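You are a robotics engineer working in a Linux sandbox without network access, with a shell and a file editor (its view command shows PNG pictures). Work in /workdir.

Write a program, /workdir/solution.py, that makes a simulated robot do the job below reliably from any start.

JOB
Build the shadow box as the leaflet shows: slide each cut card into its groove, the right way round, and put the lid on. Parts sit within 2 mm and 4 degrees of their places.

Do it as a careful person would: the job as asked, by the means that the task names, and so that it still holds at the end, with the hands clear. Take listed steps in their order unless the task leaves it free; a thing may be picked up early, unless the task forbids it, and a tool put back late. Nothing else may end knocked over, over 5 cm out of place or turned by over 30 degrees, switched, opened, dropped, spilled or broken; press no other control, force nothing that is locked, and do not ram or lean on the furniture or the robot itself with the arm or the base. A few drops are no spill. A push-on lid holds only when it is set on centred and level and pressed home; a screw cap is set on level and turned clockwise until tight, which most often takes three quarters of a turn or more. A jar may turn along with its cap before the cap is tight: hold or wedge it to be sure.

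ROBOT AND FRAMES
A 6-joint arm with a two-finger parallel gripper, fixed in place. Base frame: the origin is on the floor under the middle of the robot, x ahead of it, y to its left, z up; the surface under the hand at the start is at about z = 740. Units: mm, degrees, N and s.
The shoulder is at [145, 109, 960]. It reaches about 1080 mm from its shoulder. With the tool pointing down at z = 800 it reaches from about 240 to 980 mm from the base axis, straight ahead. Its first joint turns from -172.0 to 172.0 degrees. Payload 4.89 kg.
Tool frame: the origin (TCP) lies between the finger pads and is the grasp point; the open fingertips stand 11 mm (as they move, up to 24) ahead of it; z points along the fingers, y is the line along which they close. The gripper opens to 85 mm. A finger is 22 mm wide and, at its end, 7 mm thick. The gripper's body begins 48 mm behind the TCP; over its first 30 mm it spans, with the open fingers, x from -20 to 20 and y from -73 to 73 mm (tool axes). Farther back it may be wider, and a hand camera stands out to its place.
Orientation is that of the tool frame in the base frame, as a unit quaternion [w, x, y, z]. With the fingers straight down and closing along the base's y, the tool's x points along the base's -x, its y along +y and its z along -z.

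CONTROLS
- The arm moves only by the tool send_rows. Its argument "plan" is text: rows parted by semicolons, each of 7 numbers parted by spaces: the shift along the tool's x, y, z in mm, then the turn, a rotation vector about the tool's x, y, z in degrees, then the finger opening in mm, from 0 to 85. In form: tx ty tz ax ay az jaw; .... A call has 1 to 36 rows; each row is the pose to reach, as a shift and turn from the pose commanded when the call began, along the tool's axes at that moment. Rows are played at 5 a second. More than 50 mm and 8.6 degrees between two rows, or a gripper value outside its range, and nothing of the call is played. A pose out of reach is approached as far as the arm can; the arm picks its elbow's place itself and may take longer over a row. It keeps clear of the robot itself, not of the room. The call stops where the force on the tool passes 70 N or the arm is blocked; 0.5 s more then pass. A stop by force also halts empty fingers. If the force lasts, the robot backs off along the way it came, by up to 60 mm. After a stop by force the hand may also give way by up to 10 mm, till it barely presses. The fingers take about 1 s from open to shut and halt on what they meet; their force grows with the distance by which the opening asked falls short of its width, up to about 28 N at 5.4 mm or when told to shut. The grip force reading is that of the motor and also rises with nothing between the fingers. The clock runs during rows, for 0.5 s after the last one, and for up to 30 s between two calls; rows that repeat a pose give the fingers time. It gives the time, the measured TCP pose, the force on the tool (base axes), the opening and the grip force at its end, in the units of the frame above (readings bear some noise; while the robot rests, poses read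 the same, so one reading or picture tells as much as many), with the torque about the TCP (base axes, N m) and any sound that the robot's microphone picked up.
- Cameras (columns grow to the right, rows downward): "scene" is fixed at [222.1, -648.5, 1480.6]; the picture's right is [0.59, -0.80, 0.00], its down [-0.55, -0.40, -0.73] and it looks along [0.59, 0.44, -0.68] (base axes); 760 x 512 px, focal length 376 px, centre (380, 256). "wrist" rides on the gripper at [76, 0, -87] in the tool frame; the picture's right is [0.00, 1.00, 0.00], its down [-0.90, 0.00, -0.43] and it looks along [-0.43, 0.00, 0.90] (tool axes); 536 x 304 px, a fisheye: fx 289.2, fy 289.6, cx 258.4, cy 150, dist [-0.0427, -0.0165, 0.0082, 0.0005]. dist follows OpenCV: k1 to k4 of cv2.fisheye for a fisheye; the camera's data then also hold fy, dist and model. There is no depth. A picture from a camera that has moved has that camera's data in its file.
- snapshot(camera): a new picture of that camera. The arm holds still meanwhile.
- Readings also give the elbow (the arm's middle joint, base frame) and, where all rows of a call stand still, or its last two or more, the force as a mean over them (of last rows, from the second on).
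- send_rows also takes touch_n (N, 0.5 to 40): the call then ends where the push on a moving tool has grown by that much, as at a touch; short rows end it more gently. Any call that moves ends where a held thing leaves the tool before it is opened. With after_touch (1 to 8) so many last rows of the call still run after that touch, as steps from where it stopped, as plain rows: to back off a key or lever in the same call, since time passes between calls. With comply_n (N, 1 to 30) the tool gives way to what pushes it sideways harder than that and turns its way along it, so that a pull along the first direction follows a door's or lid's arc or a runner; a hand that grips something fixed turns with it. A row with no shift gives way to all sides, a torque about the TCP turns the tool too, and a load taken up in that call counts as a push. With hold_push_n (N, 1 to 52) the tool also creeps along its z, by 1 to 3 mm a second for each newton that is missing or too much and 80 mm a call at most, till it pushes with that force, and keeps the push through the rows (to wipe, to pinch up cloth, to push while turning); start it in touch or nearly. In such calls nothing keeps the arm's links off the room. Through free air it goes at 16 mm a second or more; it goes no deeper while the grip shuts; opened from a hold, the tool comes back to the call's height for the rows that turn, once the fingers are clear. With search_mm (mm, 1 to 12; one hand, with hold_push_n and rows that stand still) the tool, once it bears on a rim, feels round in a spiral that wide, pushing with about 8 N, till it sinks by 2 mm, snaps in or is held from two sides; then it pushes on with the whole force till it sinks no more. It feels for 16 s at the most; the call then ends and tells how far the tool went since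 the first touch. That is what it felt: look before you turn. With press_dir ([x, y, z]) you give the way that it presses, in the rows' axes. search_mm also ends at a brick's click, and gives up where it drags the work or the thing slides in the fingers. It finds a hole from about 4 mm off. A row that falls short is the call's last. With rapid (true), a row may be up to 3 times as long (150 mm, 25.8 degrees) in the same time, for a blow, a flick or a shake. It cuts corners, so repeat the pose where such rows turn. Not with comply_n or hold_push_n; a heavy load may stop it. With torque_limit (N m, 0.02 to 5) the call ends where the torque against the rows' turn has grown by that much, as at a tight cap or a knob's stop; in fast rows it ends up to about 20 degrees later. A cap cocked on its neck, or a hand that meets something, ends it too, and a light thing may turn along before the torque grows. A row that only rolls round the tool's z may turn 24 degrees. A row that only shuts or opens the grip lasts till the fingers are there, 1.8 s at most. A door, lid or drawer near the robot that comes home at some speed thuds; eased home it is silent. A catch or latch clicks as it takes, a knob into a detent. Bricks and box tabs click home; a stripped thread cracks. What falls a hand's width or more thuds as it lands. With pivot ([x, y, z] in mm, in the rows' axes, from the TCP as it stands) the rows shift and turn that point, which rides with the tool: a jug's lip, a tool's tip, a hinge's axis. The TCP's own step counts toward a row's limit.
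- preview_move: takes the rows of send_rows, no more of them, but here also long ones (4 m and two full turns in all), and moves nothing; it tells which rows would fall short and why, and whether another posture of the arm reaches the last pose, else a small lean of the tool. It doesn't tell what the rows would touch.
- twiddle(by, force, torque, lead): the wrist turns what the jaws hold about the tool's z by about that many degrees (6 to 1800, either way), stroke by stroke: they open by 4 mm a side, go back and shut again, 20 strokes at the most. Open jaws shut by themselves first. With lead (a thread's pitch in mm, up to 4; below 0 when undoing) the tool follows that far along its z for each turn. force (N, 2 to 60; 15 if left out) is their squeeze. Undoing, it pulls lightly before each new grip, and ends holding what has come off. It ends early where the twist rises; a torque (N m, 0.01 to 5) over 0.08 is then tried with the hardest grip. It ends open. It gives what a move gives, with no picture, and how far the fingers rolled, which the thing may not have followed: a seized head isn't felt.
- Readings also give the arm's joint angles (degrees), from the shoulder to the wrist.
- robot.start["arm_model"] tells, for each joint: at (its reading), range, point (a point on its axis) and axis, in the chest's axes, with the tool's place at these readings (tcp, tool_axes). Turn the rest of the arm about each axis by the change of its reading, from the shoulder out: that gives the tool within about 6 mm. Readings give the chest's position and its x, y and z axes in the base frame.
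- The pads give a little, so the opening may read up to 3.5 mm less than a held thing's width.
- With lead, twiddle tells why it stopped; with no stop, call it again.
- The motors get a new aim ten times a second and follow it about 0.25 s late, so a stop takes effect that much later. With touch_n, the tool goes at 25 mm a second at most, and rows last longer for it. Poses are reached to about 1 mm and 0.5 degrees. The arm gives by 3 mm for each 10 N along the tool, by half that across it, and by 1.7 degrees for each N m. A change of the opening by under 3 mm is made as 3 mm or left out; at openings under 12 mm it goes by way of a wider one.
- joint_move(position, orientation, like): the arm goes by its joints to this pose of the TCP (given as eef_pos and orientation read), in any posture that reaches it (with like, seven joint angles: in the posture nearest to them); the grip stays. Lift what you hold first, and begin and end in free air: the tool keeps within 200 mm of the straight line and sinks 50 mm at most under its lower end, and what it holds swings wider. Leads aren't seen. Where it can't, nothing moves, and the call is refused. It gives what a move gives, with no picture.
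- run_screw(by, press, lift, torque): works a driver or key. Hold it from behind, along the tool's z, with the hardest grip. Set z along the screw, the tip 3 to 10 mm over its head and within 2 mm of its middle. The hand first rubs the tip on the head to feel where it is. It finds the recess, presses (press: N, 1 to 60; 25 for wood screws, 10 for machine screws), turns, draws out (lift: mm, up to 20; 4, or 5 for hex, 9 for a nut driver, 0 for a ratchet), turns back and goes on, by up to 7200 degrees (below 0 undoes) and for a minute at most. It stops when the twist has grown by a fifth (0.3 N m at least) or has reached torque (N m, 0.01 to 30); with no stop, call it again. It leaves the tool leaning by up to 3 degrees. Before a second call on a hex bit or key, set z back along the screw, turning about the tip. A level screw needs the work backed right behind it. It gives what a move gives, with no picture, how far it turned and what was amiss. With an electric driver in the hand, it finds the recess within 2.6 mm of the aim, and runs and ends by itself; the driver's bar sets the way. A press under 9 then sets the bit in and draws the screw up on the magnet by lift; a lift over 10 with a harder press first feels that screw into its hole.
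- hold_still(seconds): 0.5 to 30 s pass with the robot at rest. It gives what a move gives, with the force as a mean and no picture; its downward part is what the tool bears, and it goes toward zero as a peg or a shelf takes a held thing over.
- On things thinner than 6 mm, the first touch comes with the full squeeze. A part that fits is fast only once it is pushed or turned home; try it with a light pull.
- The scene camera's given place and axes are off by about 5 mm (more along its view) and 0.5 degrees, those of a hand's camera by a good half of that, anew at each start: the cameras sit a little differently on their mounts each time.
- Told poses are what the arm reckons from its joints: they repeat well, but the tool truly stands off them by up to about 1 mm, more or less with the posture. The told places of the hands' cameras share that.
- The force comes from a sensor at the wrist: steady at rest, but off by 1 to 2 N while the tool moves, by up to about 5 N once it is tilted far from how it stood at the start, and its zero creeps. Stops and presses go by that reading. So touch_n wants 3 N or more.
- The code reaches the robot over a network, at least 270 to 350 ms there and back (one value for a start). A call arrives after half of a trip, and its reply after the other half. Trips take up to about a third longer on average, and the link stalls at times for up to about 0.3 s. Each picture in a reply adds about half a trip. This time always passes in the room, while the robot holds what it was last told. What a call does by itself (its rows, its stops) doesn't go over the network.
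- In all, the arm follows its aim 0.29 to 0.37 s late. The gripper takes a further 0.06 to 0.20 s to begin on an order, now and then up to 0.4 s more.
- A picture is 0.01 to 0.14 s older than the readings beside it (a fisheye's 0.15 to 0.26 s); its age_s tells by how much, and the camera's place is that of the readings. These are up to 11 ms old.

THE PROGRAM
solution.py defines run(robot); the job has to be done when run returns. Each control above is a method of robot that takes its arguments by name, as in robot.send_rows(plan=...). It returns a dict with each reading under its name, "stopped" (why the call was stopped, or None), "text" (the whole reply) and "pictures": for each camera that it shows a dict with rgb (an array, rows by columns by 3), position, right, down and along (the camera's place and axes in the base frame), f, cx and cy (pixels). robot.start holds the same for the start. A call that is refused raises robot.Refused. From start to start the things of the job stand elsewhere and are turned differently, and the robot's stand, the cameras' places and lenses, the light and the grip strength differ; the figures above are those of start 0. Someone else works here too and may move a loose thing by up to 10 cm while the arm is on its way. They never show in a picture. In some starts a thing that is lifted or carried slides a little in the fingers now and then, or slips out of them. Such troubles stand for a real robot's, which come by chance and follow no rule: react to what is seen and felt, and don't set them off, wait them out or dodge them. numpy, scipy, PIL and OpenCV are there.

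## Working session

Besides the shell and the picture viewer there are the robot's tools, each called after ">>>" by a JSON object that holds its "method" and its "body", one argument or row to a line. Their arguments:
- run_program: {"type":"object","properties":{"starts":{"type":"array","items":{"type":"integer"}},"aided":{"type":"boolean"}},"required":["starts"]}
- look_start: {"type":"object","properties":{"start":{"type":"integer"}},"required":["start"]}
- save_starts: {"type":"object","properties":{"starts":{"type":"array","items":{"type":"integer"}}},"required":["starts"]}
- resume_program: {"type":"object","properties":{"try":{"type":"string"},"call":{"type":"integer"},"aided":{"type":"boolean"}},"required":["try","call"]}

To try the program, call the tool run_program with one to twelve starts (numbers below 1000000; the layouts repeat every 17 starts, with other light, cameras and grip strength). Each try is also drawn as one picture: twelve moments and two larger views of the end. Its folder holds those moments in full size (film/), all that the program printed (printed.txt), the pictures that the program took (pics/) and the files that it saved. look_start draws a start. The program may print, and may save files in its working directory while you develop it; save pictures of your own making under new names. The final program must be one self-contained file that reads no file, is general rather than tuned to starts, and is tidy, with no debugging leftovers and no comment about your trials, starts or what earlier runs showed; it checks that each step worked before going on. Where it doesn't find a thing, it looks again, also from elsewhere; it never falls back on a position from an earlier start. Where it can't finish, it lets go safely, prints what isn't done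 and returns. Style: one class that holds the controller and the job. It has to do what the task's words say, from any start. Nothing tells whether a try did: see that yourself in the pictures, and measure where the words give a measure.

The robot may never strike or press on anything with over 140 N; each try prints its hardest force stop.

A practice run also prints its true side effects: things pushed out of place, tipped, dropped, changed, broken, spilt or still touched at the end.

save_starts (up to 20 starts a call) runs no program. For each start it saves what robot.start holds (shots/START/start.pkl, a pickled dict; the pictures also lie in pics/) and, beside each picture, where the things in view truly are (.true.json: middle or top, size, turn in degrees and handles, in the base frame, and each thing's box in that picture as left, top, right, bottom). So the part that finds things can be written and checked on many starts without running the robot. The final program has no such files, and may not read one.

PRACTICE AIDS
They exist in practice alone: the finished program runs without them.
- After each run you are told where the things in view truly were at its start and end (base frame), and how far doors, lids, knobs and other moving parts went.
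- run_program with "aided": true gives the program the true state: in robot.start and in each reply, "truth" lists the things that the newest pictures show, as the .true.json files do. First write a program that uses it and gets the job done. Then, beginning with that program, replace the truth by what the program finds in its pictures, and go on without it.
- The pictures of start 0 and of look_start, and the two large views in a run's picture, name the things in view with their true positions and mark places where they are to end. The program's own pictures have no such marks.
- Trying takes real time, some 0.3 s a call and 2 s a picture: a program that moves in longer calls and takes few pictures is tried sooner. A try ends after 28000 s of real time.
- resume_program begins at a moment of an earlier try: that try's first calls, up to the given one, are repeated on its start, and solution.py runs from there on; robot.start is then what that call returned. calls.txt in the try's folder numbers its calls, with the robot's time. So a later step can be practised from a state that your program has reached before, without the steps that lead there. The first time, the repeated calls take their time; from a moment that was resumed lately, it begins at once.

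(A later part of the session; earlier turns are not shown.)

```bash
cd /workdir && cat src/20_vision.py src/30_find.py
```

```text
    # ---------------------------------------------------------------- pictures

    def look(self, camera="wrist"):
        return self.view(self.robot.snapshot(camera=camera)["pictures"][camera])

    def view(self, picture):
        """A picture made ready for use: evened in brightness, with its camera's pose."""
        view = dict(picture)
        image = cv2.GaussianBlur(picture["rgb"].astype(np.float32), (0, 0), 0.6)
        view["image"] = image / max(np.percentile(image.mean(2), 75), 1.0)
        view["pose"] = self.framed(picture["position"], picture["right"], picture["along"])
        view["on_hand"] = picture.get("model") == "fisheye"
        view["hand"] = self.hand_boxes(self.measured(), self.reply["gripper_width"], 2.0)
        return view

    def hand_boxes(self, tool, width, margin):
        """Boxes round the fingers, their links and the gripper's body."""
        inner = width / 2 - margin
        tip = FINGERTIP - 13 * (width / 85) ** 2
        parts = [(11, inner, inner + 7 + 2 * margin, tip - 9, tip),
                 (11, inner, inner + 15 + 2 * margin, tip - 40, tip - 8),
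                 (18, inner - 15, inner + 40 + 2 * margin, tip - 85, tip - 38)]
        boxes = [self.box(tool, (-x - margin, side * y0, z0), (x + margin, side * y1, z1 + margin))
                 for x, y0, y1, z0, z1 in parts for side in (-1, 1)]
        return boxes + [self.box(tool, (-40, -45, -250), (40, 45, -75))]

    def camera(self, view):
        return view["pose"] @ self.mount if view["on_hand"] else view["pose"]

    def project(self, view, points, nudge=np.eye(4)):
        """The pixels at which points show."""
        local = self.carry(np.linalg.inv(self.camera(view) @ nudge), points)
        radius = np.hypot(local[..., 0], local[..., 1]) + 1e-9
        if view["on_hand"]:
            angle = np.minimum(np.arctan2(radius, local[..., 2]), 1.4)
            scale = angle * np.polyval([*view["dist"][::-1], 1], angle * angle) / radius
        else:
            scale = 1 / np.maximum(local[..., 2], 1.0)
        focal = (view["f"], view.get("fy", view["f"]))
        return local[..., :2] * scale[..., None] * focal + (view["cx"], view["cy"])

    def shows(self, view, points, boxes=()):
        """Which points are in the picture, and hidden neither by the hand nor by the boxes."""
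        pixels = self.project(view, points)
        rows, columns = view["image"].shape[:2]
        inside = ((pixels > 4) & (pixels < (columns - 5, rows - 5))).all(-1)
        if view["on_hand"]:
            inside &= np.linalg.norm(pixels - (view["cx"], view["cy"]), axis=-1) < 0.95 * view["f"]
        return inside & (self.covered(points, self.camera(view)[:3, 3], [*view["hand"], *boxes]) == 0)

    @staticmethod
    def sample(image, pixels):
        """The image's values at the pixels."""
        flat = pixels.reshape(-1, 2).astype(np.float32)
        padded = np.resize(flat, (len(flat) // 1024 + 1, 1024, 2))
        values = cv2.remap(image, padded, None, cv2.INTER_LINEAR, borderMode=cv2.BORDER_REPLICATE)
        return values.reshape(-1, *image.shape[2:])[:len(flat)].reshape(
            pixels.shape[:-1] + image.shape[2:])

    def colour(self, view, points):
        return self.sample(view["image"], self.project(view, points))

    def find_oblongs(self, view, likeness, height, size, middle, span, boxes=()):
        """Level oblongs of a size that stand out by their likeness: (contrast, pose), best first."""
        cell, rim = size[1] / 45, 20.0
        ticks = np.arange(-span, span, cell)
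        x, y = np.meshgrid(middle[0] + ticks, middle[1] + ticks)
        ground = np.dstack([x, y, np.full_like(x, height)])
        seen = self.shows(view, ground, boxes).astype(np.float32)
        values = likeness(self.colour(view, ground)).astype(np.float32) * seen
        half = int(np.hypot(size[0] / 2 + rim, size[1] / 2 + rim) / cell) + 1
        u, v = np.meshgrid(*[np.arange(-half, half + 1) * cell] * 2)
        best, turns = np.full(x.shape, -1.0), np.zeros(x.shape)
        for turn in range(0, 180, 3):
            c, s = np.cos(np.radians(turn)), np.sin(np.radians(turn))
            out = np.maximum(abs(u * c + v * s) - size[0] / 2, abs(v * c - u * s) - size[1] / 2)
            means = []
            for region, prior in ((out < 0, 0.0), ((out < 0) & (out > -rim), 0.0),
                                  ((out > 0) & (out < rim), 1.0)):
                kernel = (region / region.sum()).astype(np.float32)
                total, share = (cv2.filter2D(layer, -1, kernel, borderType=cv2.BORDER_CONSTANT)
                                for layer in (values, seen))
                means.append((total + 0.1 * prior) / (share + 0.1))
            contrast = (means[0] + means[1]) / 2 - means[2]
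            turns[contrast > best] = turn
            best = np.maximum(best, contrast)
        found = []
        for _ in range(3):
            at = np.unravel_index(best.argmax(), best.shape)
            found.append((best[at], self.pose(ground[at], turns[at] * Z)))
            best[np.hypot(x - x[at], y - y[at]) < size[1] / 2] = -1
        return found

    @staticmethod
    def edge(start, end, bright=(0, 0, 0), spacing=5.0):
        """Rows of point, direction and brighter side (zero if unknown) along a straight edge."""
        start, way = np.array(start, float), np.subtract(end, start)
        length = np.linalg.norm(way)
        count = max(2, int(length / spacing))
        points = start + (np.arange(count)[:, None] + 0.5) / count * way
        return np.hstack([points, np.tile([*way / length, *bright], (count, 1))])

    def edge_steps(self, view, pose, edges, reach):
        """Pixels and normals of a thing's edge points, and the picture's step along each normal."""
        points, tangents, bright = np.split(edges, 3, axis=1)
        pixels, along, lit = (self.project(view, self.carry(pose, points + 0.5 * way))
                              for way in (0, tangents, bright))
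        along = (along - pixels) / (np.linalg.norm(along - pixels, axis=1, keepdims=True) + 1e-9)
        normals = along[:, ::-1] * (1, -1)
        normals[((lit - pixels) * normals).sum(1) < 0] *= -1
        offsets = np.arange(-reach - 1, reach + 1.01, 0.25)
        line = pixels[:, None] + offsets[:, None] * normals[:, None]
        colours = np.mean([self.sample(view["image"], line + k * along[:, None])
                           for k in (-1.5, 0, 1.5)], axis=0)
        change = colours[:, 8:] - colours[:, :-8]
        steps = np.where(bright.any(1)[:, None], change.mean(2), np.sqrt((change ** 2).mean(2)))
        return pixels, normals, offsets[4:-4], steps

    def fit(self, views, edges_of, pose, spread, reaches=(5, 3, 2, 2), apart=None):
        """Fits a thing's edges to the pictures; gives its pose and the share of edges found.

        spread is how far the pose may be off (mm and degrees, along its own axes). With apart,
        the poses that the views give each by itself, the hand camera's mount is fitted too.
        """
        calibrate = apart is not None
        spread = np.r_[spread, [3, 3, 3, 0.3, 0.3, 0.3]][:12 if calibrate else 6]
        first, values, share = pose, np.zeros(len(spread)), 0.0
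        mount = self.mount
        for reach in reaches:
            matches, count = [], 0
            for view, guess in zip(views, apart or itertools.repeat(pose)):
                edges = edges_of(view, guess)
                if len(edges):
                    pixels, normals, offsets, steps = self.edge_steps(view, guess, edges, reach)
                    peak = (steps * (1 - 0.4 * (offsets / reach) ** 2)).argmax(1)
                    good = (steps[np.arange(len(peak)), peak] > 0.04) & (abs(offsets[peak]) < reach)
                    found = pixels + offsets[peak][:, None] * normals
                    matches.append((view, edges[good, :3], found[good], normals[good]))
                    count += len(edges)
            if sum(len(match[1]) for match in matches) < 10:
                return pose, 0.0
            apart = None

            def misses(values):
                trial = first @ self.pose(values[:3], values[3:6])
                nudge = np.eye(4)
                if calibrate:
                    nudge = np.linalg.inv(self.mount) @ mount @ self.pose(values[6:9], values[9:])
                return np.concatenate([
                    ((self.project(view, self.carry(trial, points), nudge) - found) * normals).sum(1)
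                    for view, points, found, normals in matches])

            for _ in range(4):
                miss = misses(values)
                slopes = np.column_stack([(misses(values + 0.01 * axis) - miss) / 0.01
                                          for axis in np.eye(len(values))])
                weighted = slopes.T / (1 + (miss / max(reach / 4, np.median(abs(miss)))) ** 2)
                values = values - np.linalg.solve(weighted @ slopes + np.diag(spread ** -2.0),
                                                  weighted @ miss + values / spread ** 2)
            share = (abs(misses(values)) < 1).sum() / count
            pose = first @ self.pose(values[:3], values[3:6])
            if calibrate:
                self.mount = mount @ self.pose(values[6:9], values[9:])
        return pose, share

    def best_nearby(self, views, edges_of, pose, moves, width):
        """The score of the best of some moves from a guessed pose, and the pose that it gives."""
        trials = pose @ moves
        scores, count = np.zeros(len(trials)), 1
        for view in views:
            points, tangents, bright = np.split(edges_of(view, pose), 3, axis=1)
            sight = self.carry(np.linalg.inv(pose), self.camera(view)[:3, 3]) - points
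            across = np.cross(tangents, sight)
            across /= np.linalg.norm(across, axis=1, keepdims=True) + 1e-9
            across[(across * bright).sum(1) < 0] *= -1
            light, dark = (self.colour(view, self.carry(trials, points + side * across))
                           for side in (width, -width))
            steps = np.where(bright.any(1), (light - dark).mean(2),
                             np.sqrt(((light - dark) ** 2).mean(2)))
            scores += np.tanh(steps / 0.2).sum(1)
            count += len(points)
        return scores.max() / count, trials[scores.argmax()]

    def grid(self, x, y, step, turns=(0,)):
        """Level moves: shifts of up to x and y either way, each with the turns about z."""
        shifts = itertools.product(np.arange(-x, x + 0.1, step), np.arange(-y, y + 0.1, step))
        return np.array([self.pose((*shift, 0), turn * Z) for shift in shifts for turn in turns])

    # ---------------------------------------------------------------- the things' shapes

    def case_boxes(self, case, margin):
        """The case's walls and floor, grown by a margin."""
        parts = [((side * RIB_X, -CASE_Y, 0), (side * CASE_X, CASE_Y, CASE_TOP)) for side in (-1, 1)]
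        parts += [((-CASE_X, BACK_Y, 0), (CASE_X, CASE_Y, CASE_TOP)),
                  ((-CASE_X, -CASE_Y, 0), (CASE_X, CASE_Y, CASE_FLOOR))]
        return [self.box(case, np.minimum(a, b) - margin, np.maximum(a, b) + margin)
                for a, b in parts]

    def card_boxes(self):
        """The solid parts of the cards that are in the case, or wait their turn in their holders."""
        boxes = []
        for number in set(self.holders) - {self.part}:
            pose = self.seat(number) if number < self.part else self.home(number)
            cut = np.array(CUTS[number])
            solid = CARD_TOP if number == BLUE else np.percentile(cut[:, 1], 60 if number < 4 else 30)
            parts = [(-CARD_X, CARD_X, 0, solid), (-CARD_X, CARD_X, cut[:, 1].max(), CARD_TOP),
                     (-CARD_X, -62, 0, CARD_TOP), (62, CARD_X, 0, CARD_TOP)]
            boxes += [self.box(pose, (x0, -1.5, z0), (x1, 1.5, z1)) for x0, x1, z0, z1 in parts]
        return boxes

    def holder_boxes(self):
        return [self.box(self.board @ self.pose((x, y, HOLDER_HALF[2])), -HOLDER_HALF, HOLDER_HALF)
                for x, y in HOLDERS]

    def plate_boxes(self, plate, part):
        """A card or the lid as a solid slab, and the lid's knob."""
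        if part != LID:
            return [self.box(plate, (-CARD_X, -CARD_THICK / 2, 0), (CARD_X, CARD_THICK / 2, CARD_TOP))]
        lid = plate @ np.linalg.inv(LID_LYING)
        knob = np.array([KNOB_RADIUS, KNOB_RADIUS, 0])
        return [self.box(lid, (-LID_X, -LID_Y, 0), (LID_X, LID_Y, LID_THICK)),
                self.box(lid, -knob, knob + (LID_THICK + KNOB_HEIGHT) * Z)]

    def solid_boxes(self):
        """The board, and whatever is known to stand on it but the part in work."""
        half = np.array([*BOARD_SIZE, 0]) / 2
        boxes = [self.box(self.board, BOARD_MIDDLE_Y * Y - half - BOARD_THICK * Z,
                          BOARD_MIDDLE_Y * Y + half)]
        if self.lid is not None:
            boxes += self.plate_boxes(self.lid, LID)
        return boxes + self.case_boxes(self.case, 0) + self.holder_boxes() + self.card_boxes()

    def corners(self, plate):
        return self.carry(plate, [(x, side * self.thick / 2, z)
                                  for x, z in self.rim for side in (-1, 1)])

    def plate_points(self, step):
        """Points spread over the solid of the part in work."""
        spots = itertools.product(np.linspace(4 - self.half, self.half - 4, int(140 / step) + 1),
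                                  np.linspace(5, self.top - 5, int(90 / step) + 1))
        cut = np.array(CUTS[self.part], np.float32)
        return np.array([(x, 0, z) for x, z in spots if self.part in (BLUE, LID)
                         or cv2.pointPolygonTest(cut, (x, z), True) < -2])

    def case_edges(self, view, case):
        """The case's edges that a view shows against a surely lighter or darker ground."""
        eye = self.carry(np.linalg.inv(case), self.camera(view)[:3, 3])
        top, edges = CASE_TOP, []
        if eye[1] < CASE_Y:
            edges.append(self.edge((-CASE_X, CASE_Y, top), (CASE_X, CASE_Y, top), Y))
        edges.append(self.edge((-50, -CASE_Y, CASE_FLOOR * (eye[1] > -CASE_Y)),
                               (50, -CASE_Y, CASE_FLOOR * (eye[1] > -CASE_Y)), -Y))
        for side in (-1, 1):
            outer, wall, rib = side * CASE_X, side * WALL_X, side * RIB_X
            if side * eye[0] < CASE_X:
                edges.append(self.edge((outer, -CASE_Y, top), (outer, CASE_Y, top), side * X))
            for end in (-1, 1):
                if (side * eye[0] > CASE_X) != (end * eye[1] > CASE_Y):
                    edges.append(self.edge((outer, end * CASE_Y, 15), (outer, end * CASE_Y, top),
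                                           side * X + end * Y))
            for number in CARDS:
                y = GROOVE_Y - PITCH * number
                edges.append(self.edge((wall, y + MOUTH, top), (wall, y + PITCH - MOUTH - 1, top),
                                       -side * X, 3.0))
                for end in (-1, 1):
                    edges.append(self.edge((wall, y + end * MOUTH, top), (rib, y + end * MOUTH, top),
                                           end * Y))
                    if side * eye[0] < 20 and number >= self.part:
                        edges.append(self.edge((rib, y + end * GROOVE_HALF, 30),
                                               (rib, y + end * GROOVE_HALF, top - 15), end * Y, 12.0))
        edges = np.vstack(edges)
        boxes = self.case_boxes(case, -0.7) + self.card_boxes()
        return edges[self.shows(view, self.carry(case, edges[:, :3]), boxes)]

    def outline(self, corners, eye, outward):
        """A plate's edges round a closed line, each on the face where it bounds the image."""
        corners, edges = np.array([(x, 0, z) for x, z in corners], float), []
        for start, end in zip(corners, np.roll(corners, -1, axis=0)):
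            open_side = outward * np.cross(Y, end - start)
            face = -np.sign(eye[1]) * np.sign(open_side @ (eye - start)) * self.thick / 2 * Y
            edges.append(self.edge(start + face, end + face))
        return np.vstack(edges)

    def plate_edges(self, view, plate, rim=True):
        """The edges that a view shows of the part's cut-out, moon or knob, and of its rim."""
        eye = self.carry(np.linalg.inv(plate), self.camera(view)[:3, 3])
        edges = [np.zeros((0, 9))]
        if self.part not in (BLUE, LID) or eye[1] < 0:
            edges.append(self.outline(CUTS[self.part], eye, -1))
            if self.part == LID:
                edges[-1][:, 1] = -LID_THICK / 2 - KNOB_HEIGHT
        if rim:
            edges.append(self.outline(self.rim, eye, 1))
        edges = np.vstack(edges)
        boxes = self.case_boxes(self.case, -0.7) + self.holder_boxes() + self.card_boxes()
        return edges[self.shows(view, self.carry(plate, edges[:, :3]), boxes)]

    def lid_edges(self, view, lid, boxes=()):
        """A lying lid's outline, dark on light: upper edges, or lower ones where a side shows."""
        eye = self.carry(np.linalg.inv(lid), self.camera(view)[:3, 3])
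        edges = []
        for out, along in ((LID_X * X, LID_Y * Y), (LID_Y * Y, LID_X * X)):
            for middle in (out, -out):
                height = (0 if (eye - middle) @ middle > 0 else LID_THICK) * Z
                edges.append(self.edge(middle - along + height, middle + along + height,
                                       middle / np.linalg.norm(middle)))
        edges = np.vstack(edges)
        return edges[self.shows(view, self.carry(lid, edges[:, :3]), boxes)]


    # ---------------------------------------------------------------- finding the things

    @staticmethod
    def wooden(colours):
        """How much colours look like wood rather than the grey table, from 0 to 1."""
        warmth = (colours[..., 0] - colours[..., 2]) / (colours.sum(-1) + 0.05)
        return np.clip((warmth - 0.05) / 0.08, 0, 1)

    def board_colour(self, view):
        points = self.carry(self.board, [(x, y, 0) for x in range(-340, 341, 20)
                                         for y in range(-170, 111, 20)])
        colours = self.colour(view, points[self.shows(view, points)])
        return np.median(colours[colours[:, 0] >= np.median(colours[:, 0])], axis=0)

    def find_case(self):
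        """Finds the board, by the scene camera or else by the hand's, and the case on it."""
        for heading in (None, 0, -45, 45):
            if heading is None:
                view = self.look("scene")
            else:
                self.board = self.pose(TABLE_Z * Z, (heading - 90) * Z)
                view = self.look_from(self.eyeing(self.board, (0, 450, 550), (0, 700, 0)))
            for contrast, guess in self.find_boards(view, (650, 0), 700):
                if contrast > 0.25 and 400 < np.hypot(*guess[:2, 3]) < 1000:
                    if guess[:2, 1] @ guess[:2, 3] < 0:
                        guess = guess @ self.pose(turn=180 * Z)
                    self.board = guess @ self.pose(-BOARD_MIDDLE_Y * Y)
                    overview = self.look_from(self.overview())
                    if self.case_shows(overview):
                        return overview
        raise RuntimeError("the case is nowhere to be seen")

    def find_boards(self, view, middle, span):
        return self.find_oblongs(view, self.wooden, TABLE_Z + BOARD_THICK, BOARD_SIZE, middle, span)

    def overview(self, x=0.0):
        return self.eyeing(self.board, (x, -60, 480), (x, 10, 0))

    def case_shows(self, view):
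        """Looks for the case on the board in a picture from above, and takes its pose if there."""
        board = self.find_boards(view, self.board[:2, 3], 300)[0][1]
        moves = self.grid(30, 30, 3, (-4, -2, 0, 2, 4))
        _, guess = max((self.best_nearby([view], self.case_edges,
                                         board @ self.pose(turn=turn * Z)
                                         @ self.pose(-BOARD_MIDDLE_Y * Y), moves, 2.5)
                        for turn in (0, 180)), key=lambda found: found[0])
        case, share = self.fit([view], self.case_edges, guess, (10, 10, 0.01, 0.01, 0.01, 3))
        self.note("case", share, case)  # DEV
        if share > 0.62:
            self.board = self.case = case
        return share > 0.62

    def measure_case(self, views):
        """Fits the case's pose and the hand camera's mount to pictures from several sides."""
        moves = self.grid(15, 15, 1.5)
        apart = [self.fit([view], self.case_edges,
                          self.best_nearby([view], self.case_edges, self.case, moves, 1.2)[1],
                          (10, 10, 5, 0.5, 0.5, 2)) for view in views]
        views, poses = zip(*[(view, pose) for view, (pose, share) in zip(views, apart) if share > 0.6])
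        case, share = self.fit(views, self.case_edges, self.case, (10, 10, 0.3, 0.05, 0.05, 3),
                               (3, 3, 2, 2), poses)
        self.note("cal", np.array([a[1] for a in apart]), share, case, self.between(np.eye(4), self.mount))  # DEV
        if len(views) < 5 or share < 0.7:
            raise RuntimeError("the case could not be measured")
        self.board = self.case = case

    def follow_case(self, *views, reach=6):
        """Takes up a shift of the case that pictures show; tells whether they show the case.

        The larger the shift, the surer it must be; one past the case's stops is the board's.
        """
        moves = self.grid(reach, reach, 1.5, np.arange(-(reach // 9), reach // 9 + 1) * 3)
        guess = self.best_nearby(views, self.case_edges, self.case, moves, 1.2)[1]
        case, share = self.fit(views, self.case_edges, guess, (3, 3, 0.01, 0.01, 0.01, 1), (3, 2, 2))
        self.note("follow", share, self.between(self.case, case))  # DEV
        if share < 0.6 + 0.04 * min(np.linalg.norm(self.between(self.case, case)), 3):
            return False
        self.case = case
        if np.linalg.norm(self.between(self.board, case) * (1, 1, 1, 1, 1, 3)) > 5:
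            self.board = case
        return True

    def seat(self, part):
        """Where a part is to end."""
        if part == LID:
            return self.case @ self.pose((CASE_TOP - SKIRT) * Z) @ LID_LYING
        return self.case @ self.pose((0, GROOVE_Y - PITCH * part, CASE_FLOOR))

    def home(self, number):
        return self.board @ self.pose((*self.holders[number], 0))

    def survey(self):
        """Finds and measures the case, and tells by their colours which card is in which holder."""
        views = [self.find_case()]
        stands = [(-230, -90), (-230, 50), (230, 60)]
        fronts = [self.look_at_front(self.board @ self.pose((x, y, 0))) for x, y in stands]
        for place, x in (((0, -10, 170), X), ((0, -30, 190), -Y), ((0, -10, 280), -X),
                         ((0, -10, 170), -X)):
            views.append(self.look_from(self.case @ self.framed(place, x, -Z)))
        self.measure_case(views + fronts)
        top_bar, costs = np.array([(x, 0, z) for x in range(-60, 61, 5) for z in (89, 92, 95)]), []
        for place in HOLDERS:
            view = fronts[np.linalg.norm(np.subtract(stands, place), axis=1).argmin()]
            colour = np.median(self.colour(view, self.carry(self.board, top_bar + (*place, 0))), axis=0)
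            costs.append(np.linalg.norm(np.log(colour / self.board_colour(view) / COLOURS), axis=1))
        self.note("colours", np.array(costs).min(1), np.array(costs).argmin(1))  # DEV
        self.holders = dict(zip(linear_sum_assignment(costs)[1], HOLDERS))

    def card_at(self, view, guess, spread):
        """The card's pose near a guess, if a picture shows it there and the right way round."""
        def cut_of(view, card):
            return self.plate_edges(view, card, rim=False)

        card, share = self.fit([view], self.plate_edges, guess, spread, (4, 3, 2, 2))
        moves = self.grid(1.5, 1.5, 0.75)
        straight, mirrored = (self.best_nearby([view], cut_of, pose, moves, 1.5)[0]
                              for pose in (card, card @ self.pose(turn=180 * Z)))
        self.note("card", self.part, share, straight, mirrored, self.between(guess, card))  # DEV
        return card if share > 0.68 and straight > max(mirrored - 0.05, 0.3) else None

    def card_in_holder(self):
        """The card's pose if a picture shows it standing in its holder."""
        home = self.home(self.part)
        view = self.look_at_front(home)
        guess = self.best_nearby([view], self.plate_edges, home, self.grid(60, 0, 1.5), 1.5)[1]
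        card = self.card_at(view, guess, (5, 0.5, 0.5, 1.5, 1, 0.5))
        return None if card is None else self.levelled(card)

    def card_in_groove(self):
        """The card's pose if a picture shows it in its groove."""
        view = self.look_at_front(self.seat(self.part))
        self.follow_case(view)
        return self.card_at(view, self.seat(self.part), (0.3, 0.2, 2, 0.3, 0.3, 0.1))

    def sits(self, plate):
        """Whether a pose is that of the part all the way home."""
        if plate is None:
            return False
        miss = abs(self.between(self.seat(self.part), plate))
        self.note("miss", miss)  # DEV
        return (miss < ((4, 3, 4, 2.5, 2.5, 2.5) if self.part == LID else (5, 5, 2.5, 4, 2.5, 2.5))).all()

    def spot_lid(self, view, middle, span, height=0.0):
        """The lid's pose if a picture from above shows it at about that height over the board."""
        pine = self.board_colour(view)
        boxes = [] if height else [self.box(self.case, (-CASE_X - 3, -CASE_Y - 3, 0),
                                            (CASE_X + 3, CASE_Y + 3, CASE_TOP))]

        def likeness(colours):
            """The lid's wood is darker than the board's, and less green."""
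            ratio = np.log((colours + 0.01) / pine)
            return np.clip(-ratio.mean(-1) / 0.2, 0, 1) * np.clip(ratio @ (10, -20, 10) - 1, 0, 1)

        def edges_of(view, lid):
            return self.lid_edges(view, lid, boxes)

        for contrast, spot in self.find_oblongs(view, likeness, self.board[2, 3] + height + LID_THICK,
                                                (2 * LID_X, 2 * LID_Y), middle[:2, 3], span, boxes):
            if spot[:3, 0] @ self.board[:3, 0] < 0:
                spot = spot @ self.pose(turn=180 * Z)
            lid, share = self.fit([view], edges_of, spot @ self.pose(-LID_THICK * Z),
                                  (5, 5, 3, 1, 1, 3), (6, 4, 2, 2))
            self.note("lid", contrast, share, lid)  # DEV
            if contrast > 0.45 and share > 0.65:
                level = lid[2, 2] > np.cos(np.radians(2.5))
                return (self.levelled(lid) if level else lid) @ LID_LYING
        return None

    def lid_on_board(self):
        """The lid's pose if it shows from above, measured from right over its knob."""
        lid = self.spot_lid(self.look_from(self.overview(120)), self.board, 450)
        for _ in range(3):
            if lid is None:
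                break
            over = self.levelled(lid @ np.linalg.inv(LID_LYING))
            goal = over @ self.framed((0, 0, 180), -Y, -Z)
            if self.room([goal], 85, self.solid_boxes()) < 15:
                break
            lid, former = self.spot_lid(self.look_from(goal), over, 230), lid
            if lid is not None and np.linalg.norm(self.between(former, lid)[:3]) < 15:
                return lid
        return None

    def lid_on_case(self):
        """The lid's pose if a picture shows it lying on top of the case."""
        view = self.look_from(self.case @ self.framed((0, 45, 260), -Y, -Z))
        return self.spot_lid(view, self.case, 230, CASE_TOP - SKIRT)
```

```bash
cd /workdir && cat src/35_search.py src/37_plan.py
```

```text
    # ---------------------------------------------------------------- finding a fallen part

    def tint_map(self, view):
        """Per pixel: how far off the part's tint shows, how far one sees, and if tint tells."""
        rows, columns = view["image"].shape[:2]
        slope = np.dstack(np.meshgrid(range(columns), range(rows))) - (view["cx"], view["cy"])
        slope = slope / (view["f"], view["fy"])
        radius, angles = np.linalg.norm(slope, axis=2) + 1e-9, np.linspace(0, 1.4, 50)
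        angle = np.interp(radius, angles * np.polyval([*view["dist"][::-1], 1], angles ** 2), angles)
        rays = np.dstack([slope * (np.sin(angle) / radius)[..., None], np.cos(angle)])[::2, ::2]
        eye, far = self.camera(view)[:3, 3], self.carry(self.camera(view), 1000 * rays)
        table = self.box(self.board, (-500, -230, -BOARD_THICK), (500, 500, -BOARD_THICK - 1))
        depth, to_table, to_case = (
            cv2.resize(1000 * (1 - self.covered(far, eye, boxes)), (columns, rows),
                       interpolation=cv2.INTER_NEAREST)
            for boxes in (view["hand"] + self.solid_boxes(), [table], self.case_boxes(self.case, 4)))
        ratio = np.log((view["image"] + 0.02) / (self.board_colour(view) + 0.02))
        tint = ratio @ TINT_AXES
        low, high = TINTS[self.part]
        alike = ((tint > low) & (tint < high)).all(2)
        tells = np.ones_like(alike)
        nearest, farthest = cv2.erode(depth, np.ones((7, 7))), cv2.dilate(depth, np.ones((7, 7)))
        if self.part == LID:        # of the same wood as the case
            tells = ~alike | (to_case > 999)
        if self.part == SILVER:     # a mirror: as grey as the table, or as dark as the case
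            tells = np.where(farthest > 999, ~alike, alike | (tint[..., 2] > low[2] + 0.4))
            alike |= ((nearest > 999) & (to_table < 999)
                      & (abs(tint - 0.05 * X) < (0.12, 0.07, 0.6)).all(2))
        depth[(radius > 0.95) | (nearest < 150)] = 0
        depth[[0, -1]] = depth[:, [0, -1]] = 0
        off = cv2.distanceTransform(1 - cv2.medianBlur(alike.astype(np.uint8), 3), cv2.DIST_L2, 3)
        return np.dstack([off, depth, tells]).astype(np.float32)

    def read_map(self, view, points):
        """For points: how many pixels off the tint, which are seen, and where tint tells."""
        off, depth, tells = np.moveaxis(self.sample(view["map"], self.project(view, points)), -1, 0)
        return off, np.linalg.norm(self.camera(view)[:3, 3] - points, axis=-1) < depth + 4, tells

    def plate_scores(self, views, poses, points, edges, blur):
        """How well poses cover the part's tint, and lay its edges on edges in the pictures."""
        across = np.cross(Y, edges[:, 3:6]) * (self.thick / 2 + blur)
        points, left, right = (self.carry(poses, some)
                               for some in (points, edges[:, :3] + across, edges[:, :3] - across))
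        scores = -1.0 * len(views) * (points[..., 2] < TABLE_Z - 2).mean(1)
        for view in views:
            sight = self.camera(view)[:3, 3] - points.mean(1)
            facing = abs((sight * poses[:, :3, 1]).sum(1)) / np.linalg.norm(sight, axis=1) + 0.1
            off, seen, tells = self.read_map(view, points)
            steps = np.linalg.norm(self.colour(view, left) - self.colour(view, right), axis=-1)
            by_tint = seen * tells * (np.exp(-off / blur) - 0.45)
            by_edges = self.read_map(view, left)[1] * (np.tanh(steps / 0.25) - 0.4)
            scores += facing * (by_tint.mean(1) + by_edges.mean(1))
        return scores / len(views)

    def plate_guesses(self, views, count=6000):
        """Poses through spots in space at which the pictures agree on the part's tint."""
        spots = np.mgrid[-420:420:5, -260:260:5, -10:240:5].reshape(3, -1).T
        spots, votes = self.carry(self.board, spots), np.zeros(len(spots))
        for view in views:
            off, seen, tells = self.read_map(view, spots)
            votes += seen * tells * np.where(off < 1, 1, np.where(off < 4, 0, -1.5))
        spots = spots[np.argsort(-votes)[:min((votes > 1.4).sum(), 3000)]]
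        if len(spots) < 10:
            return np.array([self.board])
        a, b, c = spots[self.random.integers(len(spots), size=(3, 10 * count))]
        normals = np.cross(b - a, c - a)
        sizes = np.linalg.norm(normals, axis=1)
        good = np.argsort((sizes < 500) | (np.linalg.norm([b - a, c - a], axis=2).max(0) > 175),
                          kind="stable")[:count]
        y = (normals[good] + 1e-6) / (sizes[good, None] + 1e-6)
        x = np.cross(y, self.random.normal(size=(count, 3)))
        x /= np.linalg.norm(x, axis=1, keepdims=True)
        poses = self.pose(a[good], np.zeros((count, 3)))
        poses[:, :3, :3] = np.stack([x, y, np.cross(x, y)], axis=2)
        through = self.random.choice(self.plate_points(13), count)
        return poses @ self.pose(-through, np.zeros((count, 3)))

    def home_in(self, views, poses):
        """The best pose for the part that can be bred from rough guesses."""
        points = self.plate_points(13)
        lines = [self.rim] if self.part == LID else [self.rim, CUTS[self.part]]
        edges = np.vstack([self.outline(corners, Z, 1) for corners in lines])[::3]
        for spread, keep in zip(np.geomspace(12, 0.6, 16), np.geomspace(120, 6, 16)):
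            blur = max(spread / 2, 0.7)
            scores = self.plate_scores(views, poses, points, edges, blur)
            poses = poses[np.argsort(-scores)[:int(keep)]]
            moves = self.random.normal(size=(2, int(2400 / keep), 3)) * spread
            moves *= self.random.random(moves.shape) < 0.5
            moves = self.about_middle(self.pose(moves[0], 0.7 * moves[1]))
            trials = poses[:, None] @ np.r_[self.flips(), moves]
            scores = self.plate_scores(views, trials.reshape(-1, 4, 4), points, edges, blur)
            poses = trials[range(len(poses)), scores.reshape(len(poses), -1).argmax(1)]
        return poses[self.plate_scores(views, poses, points, edges, 0.7).argmax()]

    def about_middle(self, moves):
        return self.pose(self.top / 2 * Z) @ moves @ self.pose(-self.top / 2 * Z)

    def flips(self):
        """The four ways to fill the same outline: as it is, or turned about x, y or z."""
        return self.about_middle(self.pose(turn=180 * np.eye(4)[:, 1:]))

    def plate_anywhere(self, views):
        """The part's pose, however it lies, from pictures from several sides; or None."""
        for view in views:
            view["map"] = self.tint_map(view)
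        guesses = self.plate_guesses(views), np.array([*self.stands(17)])
        starts = [(plate, (3, 3, 3, 2, 2, 2)) for poses in guesses
                  for plate in self.home_in(views, poses) @ self.flips()]
        slots = [self.seat(LID)] if self.part == LID else [*map(self.seat, CARDS[self.part:]),
                                                            self.home(self.part)]
        starts += [(slot @ flip, (1, 0.3, 1, 0.3, 0.3, 0.2))
                   for slot in slots for flip in self.flips()[::3]]
        reaches = (7, 5, 3, 2, 2) if self.part == LID else (3, 3, 2, 2)
        fits = [self.fit(views, self.plate_edges, *start, reaches) for start in starts]
        proofs = [(share - 0.62) * sum(len(self.plate_edges(view, plate)) for view in views)
                  + 3 * plate[2, 2] for plate, share in fits]
        plate, share = fits[np.argmax(proofs)]
        self.note("anywhere", max(proofs), np.array([share]), plate, np.array([f[1] for f in fits]), np.round(proofs))  # DEV
        if self.part == GOLD and self.rightward is not None and plate[:3, 0] @ self.rightward < 0:
            plate = plate @ self.flips()[3]     # its two faces look alike
        if self.part == LID and plate[:3, 0] @ self.board[:3, 0] < 0:
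            plate = plate @ self.flips()[2]     # and so do the lid's two ends
        return plate if share > 0.69 and max(proofs) > 55 else None

    def search(self):
        """Looks all over the board for the part, and anew at the case and at the lid."""
        self.ceiling, views = 260.0, []
        for eyes in SEARCH_EYES:
            views += [self.look_from(self.eyeing(self.board, eye, (0.8 * eye[0], 5, 30)))
                      for eye in eyes]
            if not self.follow_case(*views, reach=18):
                self.case_shows(self.look_from(self.overview()))
            if self.part != LID:
                self.lid = self.spot_lid(views[3], self.board, 450)
            plate = self.plate_anywhere(views)
            if plate is not None:
                self.ceiling = max(170.0, self.corners(plate)[:, 2].max() - self.board[2, 3] + 70)
                return plate
        raise RuntimeError(f"the {PARTS[self.part]} is nowhere to be seen")

    # ---------------------------------------------------------------- room for the hand

    def balls(self, tools, jaws):
        """Centres and radii of balls round hand and wrist at tool poses, and which are in reach."""
        x, out, back, radii = FINGER_BALLS.T
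        jaws = np.broadcast_to(jaws, len(tools))[:, None]
        parts = [np.dstack(np.broadcast_arrays(x, side * (jaws / 2 + out),
                                               FINGERTIP - 13 * (jaws / 85) ** 2 - back))
                 for side in (-1, 1)]
        centres = [self.carry(tools, part) for part in (*parts, BODY_BALLS[:, :3])]
        last, middle, first, roll = self.wrist(tools)
        centres.append(np.stack([last, middle, (middle + first) / 2, first], axis=1))
        return (np.hstack(centres), np.r_[radii, radii, BODY_BALLS[:, 3], 60, 60, 50, 62],
                (np.linalg.norm(first - self.shoulder, axis=1) < ARM_LENGTH) & (abs(roll) < MAX_ROLL))

    def room(self, tools, jaws, boxes):
        """How far hand and wrist stay from boxes, table and leaflet; below zero if out of reach."""
        centres, radii, in_reach = self.balls(np.asarray(tools), jaws)
        leaflet = self.box(self.board @ self.pose((0, 135, -BOARD_THICK), -36 * X),
                           (-265, 0, 0), (265, 200, 340))
        table = self.box(self.board, (-900, TABLE_FRONT, -900), (900, 900, -BOARD_THICK))
        distance = np.inf
        for inverse, low, high in [leaflet, table, *boxes]:
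            local = self.carry(inverse, centres)
            outside = np.maximum(np.maximum(low - local, local - high), 0)
            distance = np.minimum(distance, np.sqrt(np.einsum("pnk,pnk->pn", outside, outside)))
        return np.where(in_reach, (distance - radii).min(1), -1.0)

    def rim_pinches(self, plate):
        """Ways to pinch a plate's rim; a grip is the plate's pose in the tool's frame.

        Where there is no room for the hand in the plate's plane, it comes at a slant: the lower
        finger then scoops the rim up. On a card that stands in a slot, that would lever the board.
        """
        spots = [(x, z, normal) for z, normal in ((self.top, 0), (0, 180))
                 for x in (0, -22, 22, -44, 44, -61, 61)]
        spots += [(side * self.half, z, side * 90) for side in (-1, 1)
                  for z in np.linspace(12, self.top - 12, 5)]
        ways = [(x, z, normal + lean, roll, abs(lean) / 50 + (abs(x) + self.top - z) / 250)
                for x, z, normal in spots for lean in range(-40, 41, 10) for roll in (0, 180)]
        x, z, way, roll, plain = np.array(ways).T
        rims = (self.pose(np.outer(x, X) + np.outer(z, Z), np.outer(way + 180, Y))
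                @ self.pose(turn=np.outer(roll, Z)))
        if self.part != LID:
            plain += 1.5 * np.ceil((np.minimum(abs(way), 360 - abs(way)) - 55) / 100)
        lying, upright, found = abs(plate[2, 1]) > 0.7, abs(plate[2, 1]) < 0.06, []
        for depth, shallow in ((GRIP_DEPTH, 0), (20, 0.4), (12, 1.5), (7, 3)):
            grips = np.linalg.inv(rims @ self.pose((depth - FINGERTIP) * Z))
            direct = self.lead_home(grips) & (self.part != LID)
            for (gap, narrow), slant in itertools.product(
                    ((14, 0), (7, 0.4), (3.5, 1.2), (1.6, 4)),
                    (0, -12, 12, -24, 24, -36, 36, -48, 48, -58, 58)):
                # Over a lying plate the upper finger keeps a wide gap, however close the lower is.
                across, spare = depth * np.tan(np.radians(slant)), max(8 - gap, 0) / 2 * lying
                some = np.zeros(len(rims), PINCH).view(np.recarray)
                some.tool = (plate @ self.pose(spare * np.sign(plate[2, 1]) * Y) @ rims
                             @ self.pose(turn=slant * X) @ self.pose((0, across, depth - FINGERTIP)))
                some.grip, some.direct = grips, direct & (abs(slant) < 15)
                some.depth, some.slant, some.width = depth, abs(slant), self.thick
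                some.jaw = self.thick + 2 * (gap + spare + abs(across))
                some.margin = min(gap / 3.5 - 0.2, 2.5)
                some.cost = (plain + roll / 900 + 1.5 * ~direct + shallow + narrow + (slant / 20) ** 2
                             + LAST_RESORT * (abs(slant) > (0 if upright else 40)))
                found.append(some)
        return found

    def knob_pinches(self, lid):
        """Ways to take the lid by its knob, along the knob or leaning."""
        roll, lean = np.array([*itertools.product(range(-180, 180, 15), range(-60, 61, 15))]).T
        height = LID_THICK + 4 + 9 * abs(np.sin(np.radians(lean)))
        tools = (self.pose(np.outer(height, Z), np.outer(roll, Z)) @ self.framed((0, 0, 0), -Y, -Z)
                 @ self.pose(turn=np.outer(lean, Y)) @ self.pose(-FINGERTIP * Z))
        found = []
        for flip in self.flips()[::2]:
            some = np.zeros(len(tools), PINCH).view(np.recarray)
            some.grip = np.linalg.inv(tools) @ LID_LYING
            some.tool, some.direct = lid @ flip @ np.linalg.inv(some.grip), self.lead_home(some.grip)
            some.depth, some.width, some.jaw, some.margin = 12, 2 * KNOB_RADIUS, 55, 1.5
            some.cost = abs(roll) / 200 + abs(lean) / 60 - 3
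            found.append(some[some.direct])
        return found

    def pinches(self, plate):
        """Ways to take the part that have not failed, the best first."""
        found = self.rim_pinches(plate) + (self.knob_pinches(plate) if self.part == LID else [])
        found = np.concatenate(found).view(np.recarray)
        tilt = np.degrees(np.arccos(np.clip(-found.tool[:, 2, 2], -1, 1)))
        found.cost += np.maximum(tilt - 45, 0) / 15
        found = found[(tilt < 80) & (found.jaw < 70) & ~self.has_failed(found.tool)]
        return found[np.argsort(found.cost)]

    def lead_home(self, grips):
        """Whether the part, held in these ways, can go straight down into its place."""
        tools = self.seat(self.part) @ np.linalg.inv(grips)
        rooms = [self.room(self.shifted(tools, up * Z), 14, []) for up in (30, CARRY_Z)]
        if self.part == LID:
            return (tools[:, 2, 2] < -0.45) & (np.minimum(*rooms) > 0)
        x, _, z = np.linalg.inv(grips)[:, :3, 3].T
        return (tools[:, 2, 2] < -0.75) & (abs(x) < 52) & (z > 70) & (np.minimum(*rooms) > 0)

    def way_in(self, tool):
        """The pose from which the tool comes straight on, and more poses to check on the way."""
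        before = tool @ self.pose(-50 * Z)
        return [before, *(tool @ self.pose(-back * Z) for back in (8, 16, 30)),
                *(self.shifted(before, up * Z) for up in (20, 45, 80)), self.shifted(tool, 80 * Z)]

    def has_failed(self, tools):
        """Whether tool poses are near one at which the fingers got nowhere before."""
        axis, near = [-60 * Z, 20 * Z], np.zeros(tools.shape[:-2], bool)
        for failed in self.failed:
            apart = self.carry(tools, axis) - self.carry(failed, axis)
            near |= np.linalg.norm(apart, axis=-1).sum(-1) < 20
        return near

    def choose_pinch(self, plate, most=np.inf):
        """The best pinch under a cost that has room and is in reach; or None."""
        pinches, others = self.pinches(plate), self.solid_boxes()
        pinches, boxes = pinches[pinches.cost < most], others + self.plate_boxes(plate, self.part)
        for some in np.array_split(pinches, len(pinches) // 300 + 1):
            for pinch in some[self.room(some.tool, some.jaw, boxes) > some.margin]:
                way, shutting = self.way_in(pinch.tool), np.linspace(pinch.jaw, pinch.width, 6)
                if (self.room(way[:-1], pinch.jaw, boxes).min() > pinch.margin
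                        and self.room([pinch.tool] * 6, shutting, others).min() > 0
                        and self.room(way[-1:], 0, others) > 0
                        and self.reaches(*self.on_the_way(way[0]), pinch.tool)):
                    self.note("pinch", pinch.cost, pinch.slant, pinch.jaw, pinch.tool, np.linalg.inv(pinch.grip)[:3, 2:].T.ravel())  # DEV
                    return pinch
        return None

    def slid(self, card, shift):
        """How a lying card rests after a small shift; None if it would meet a step or tip off."""
        card, solid = self.shifted(card, shift), self.plate_points(6)
        rim = 0.97 * self.outline(self.rim, Z, 1)[:, :3] * (1, 0, 1) + 1.5 * Z
        middle, points = self.carry(card, solid.mean(0)), self.carry(card, np.r_[solid, rim])
        ground = TABLE_Z + 1e5 * self.covered(points * (1, 1, 0) + TABLE_Z * Z, middle + 1e5 * Z,
                                              self.solid_boxes())
        x, y, _ = self.carry(np.linalg.inv(self.board), middle)
        if ((ground - points[:, 2]).max() > 5 or y < BOARD_FRONT + 10
                or abs(x) > BOARD_SIZE[0] / 2 - 10):
            return None
        spans = np.c_[points[:, :2] - middle[:2], np.ones(len(points))]
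        *slopes, height = linprog(Z, -spans, -ground - CARD_THICK / 2, bounds=(None, None)).x
        old, new = card[:3, 1] * np.sign(card[2, 1]), np.r_[np.negative(slopes), 1]
        turn = np.degrees(np.cross(old, new / np.linalg.norm(new)))
        return self.pose((*middle[:2], height), turn) @ self.pose(-middle) @ card

    def fingertip_way(self, card, shift):
        """The first and last pose of shut fingertips that shove a card by an edge; or None."""
        lines = [(self.rim, 1)] + [(CUTS[self.part], -1)] * (self.part != BLUE)
        edges = [self.outline(corners, Z, side) * (1, 0, 1, *[side] * 6) for corners, side in lines]
        points, along, _ = np.split(np.vstack(edges), 3, axis=1)
        free, heading = np.cross(Y, along), shift @ card[:3, :3] / np.linalg.norm(shift)
        arms = points - self.plate_points(4).mean(0)
        aside, boxes = abs(np.cross(arms, heading)[:, 1]), self.solid_boxes()
        for k in np.argsort(aside + 60 * free @ heading - arms @ heading / 6):
            spot = points[k] + 12 * free[k]
            if (free[k] @ heading > -0.75 or aside[k] > 22
                    or (abs((points - spot) @ np.c_[along[k], free[k]]) < (15, 10)).all(1).any()):
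                continue
            place = (*self.carry(card, spot)[:2], self.carry(card, points[k])[2] + FINGERTIP)
            for x in card[:3, :3] @ along[k] * [[1], [-1]]:
                way = [self.framed(place + share * shift, x, -Z) for share in np.linspace(0, 1, 12)]
                if (self.room(self.shifted(way, 3 * Z), 0, boxes).min() > 1.5
                        and not self.has_failed(way[0])
                        and self.reaches(*self.on_the_way(way[0]), way[-1])):
                    return way[0], way[-1]
        return None

    def choose_shove(self, card, most):
        """The fingertips' way that shoves a lying card to a pinch under a cost; or None."""
        best = None
        for heading in (-90, -60, -120, -30, -150, 0, 180):
            step, pose = self.pose(turn=heading * Z)[:3, 0] * 7, card
            for count in range(1, 34):
                pose = self.slid(pose, step)
                if pose is None:
                    break
                if count > 1 and (count % 4 == 0 or self.slid(pose, step) is None):
                    pinch = self.choose_pinch(pose, most - count / 10)
                    shift = self.board[:3, :3] @ step * count
                    way = None if pinch is None else self.fingertip_way(card, shift)
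                    if way is not None:
                        best, most = way, pinch.cost + count / 10 - 0.3
                        self.note("shoveplan", heading, count, most, pose @ self.pose(49 * Z))  # DEV
        return best
```

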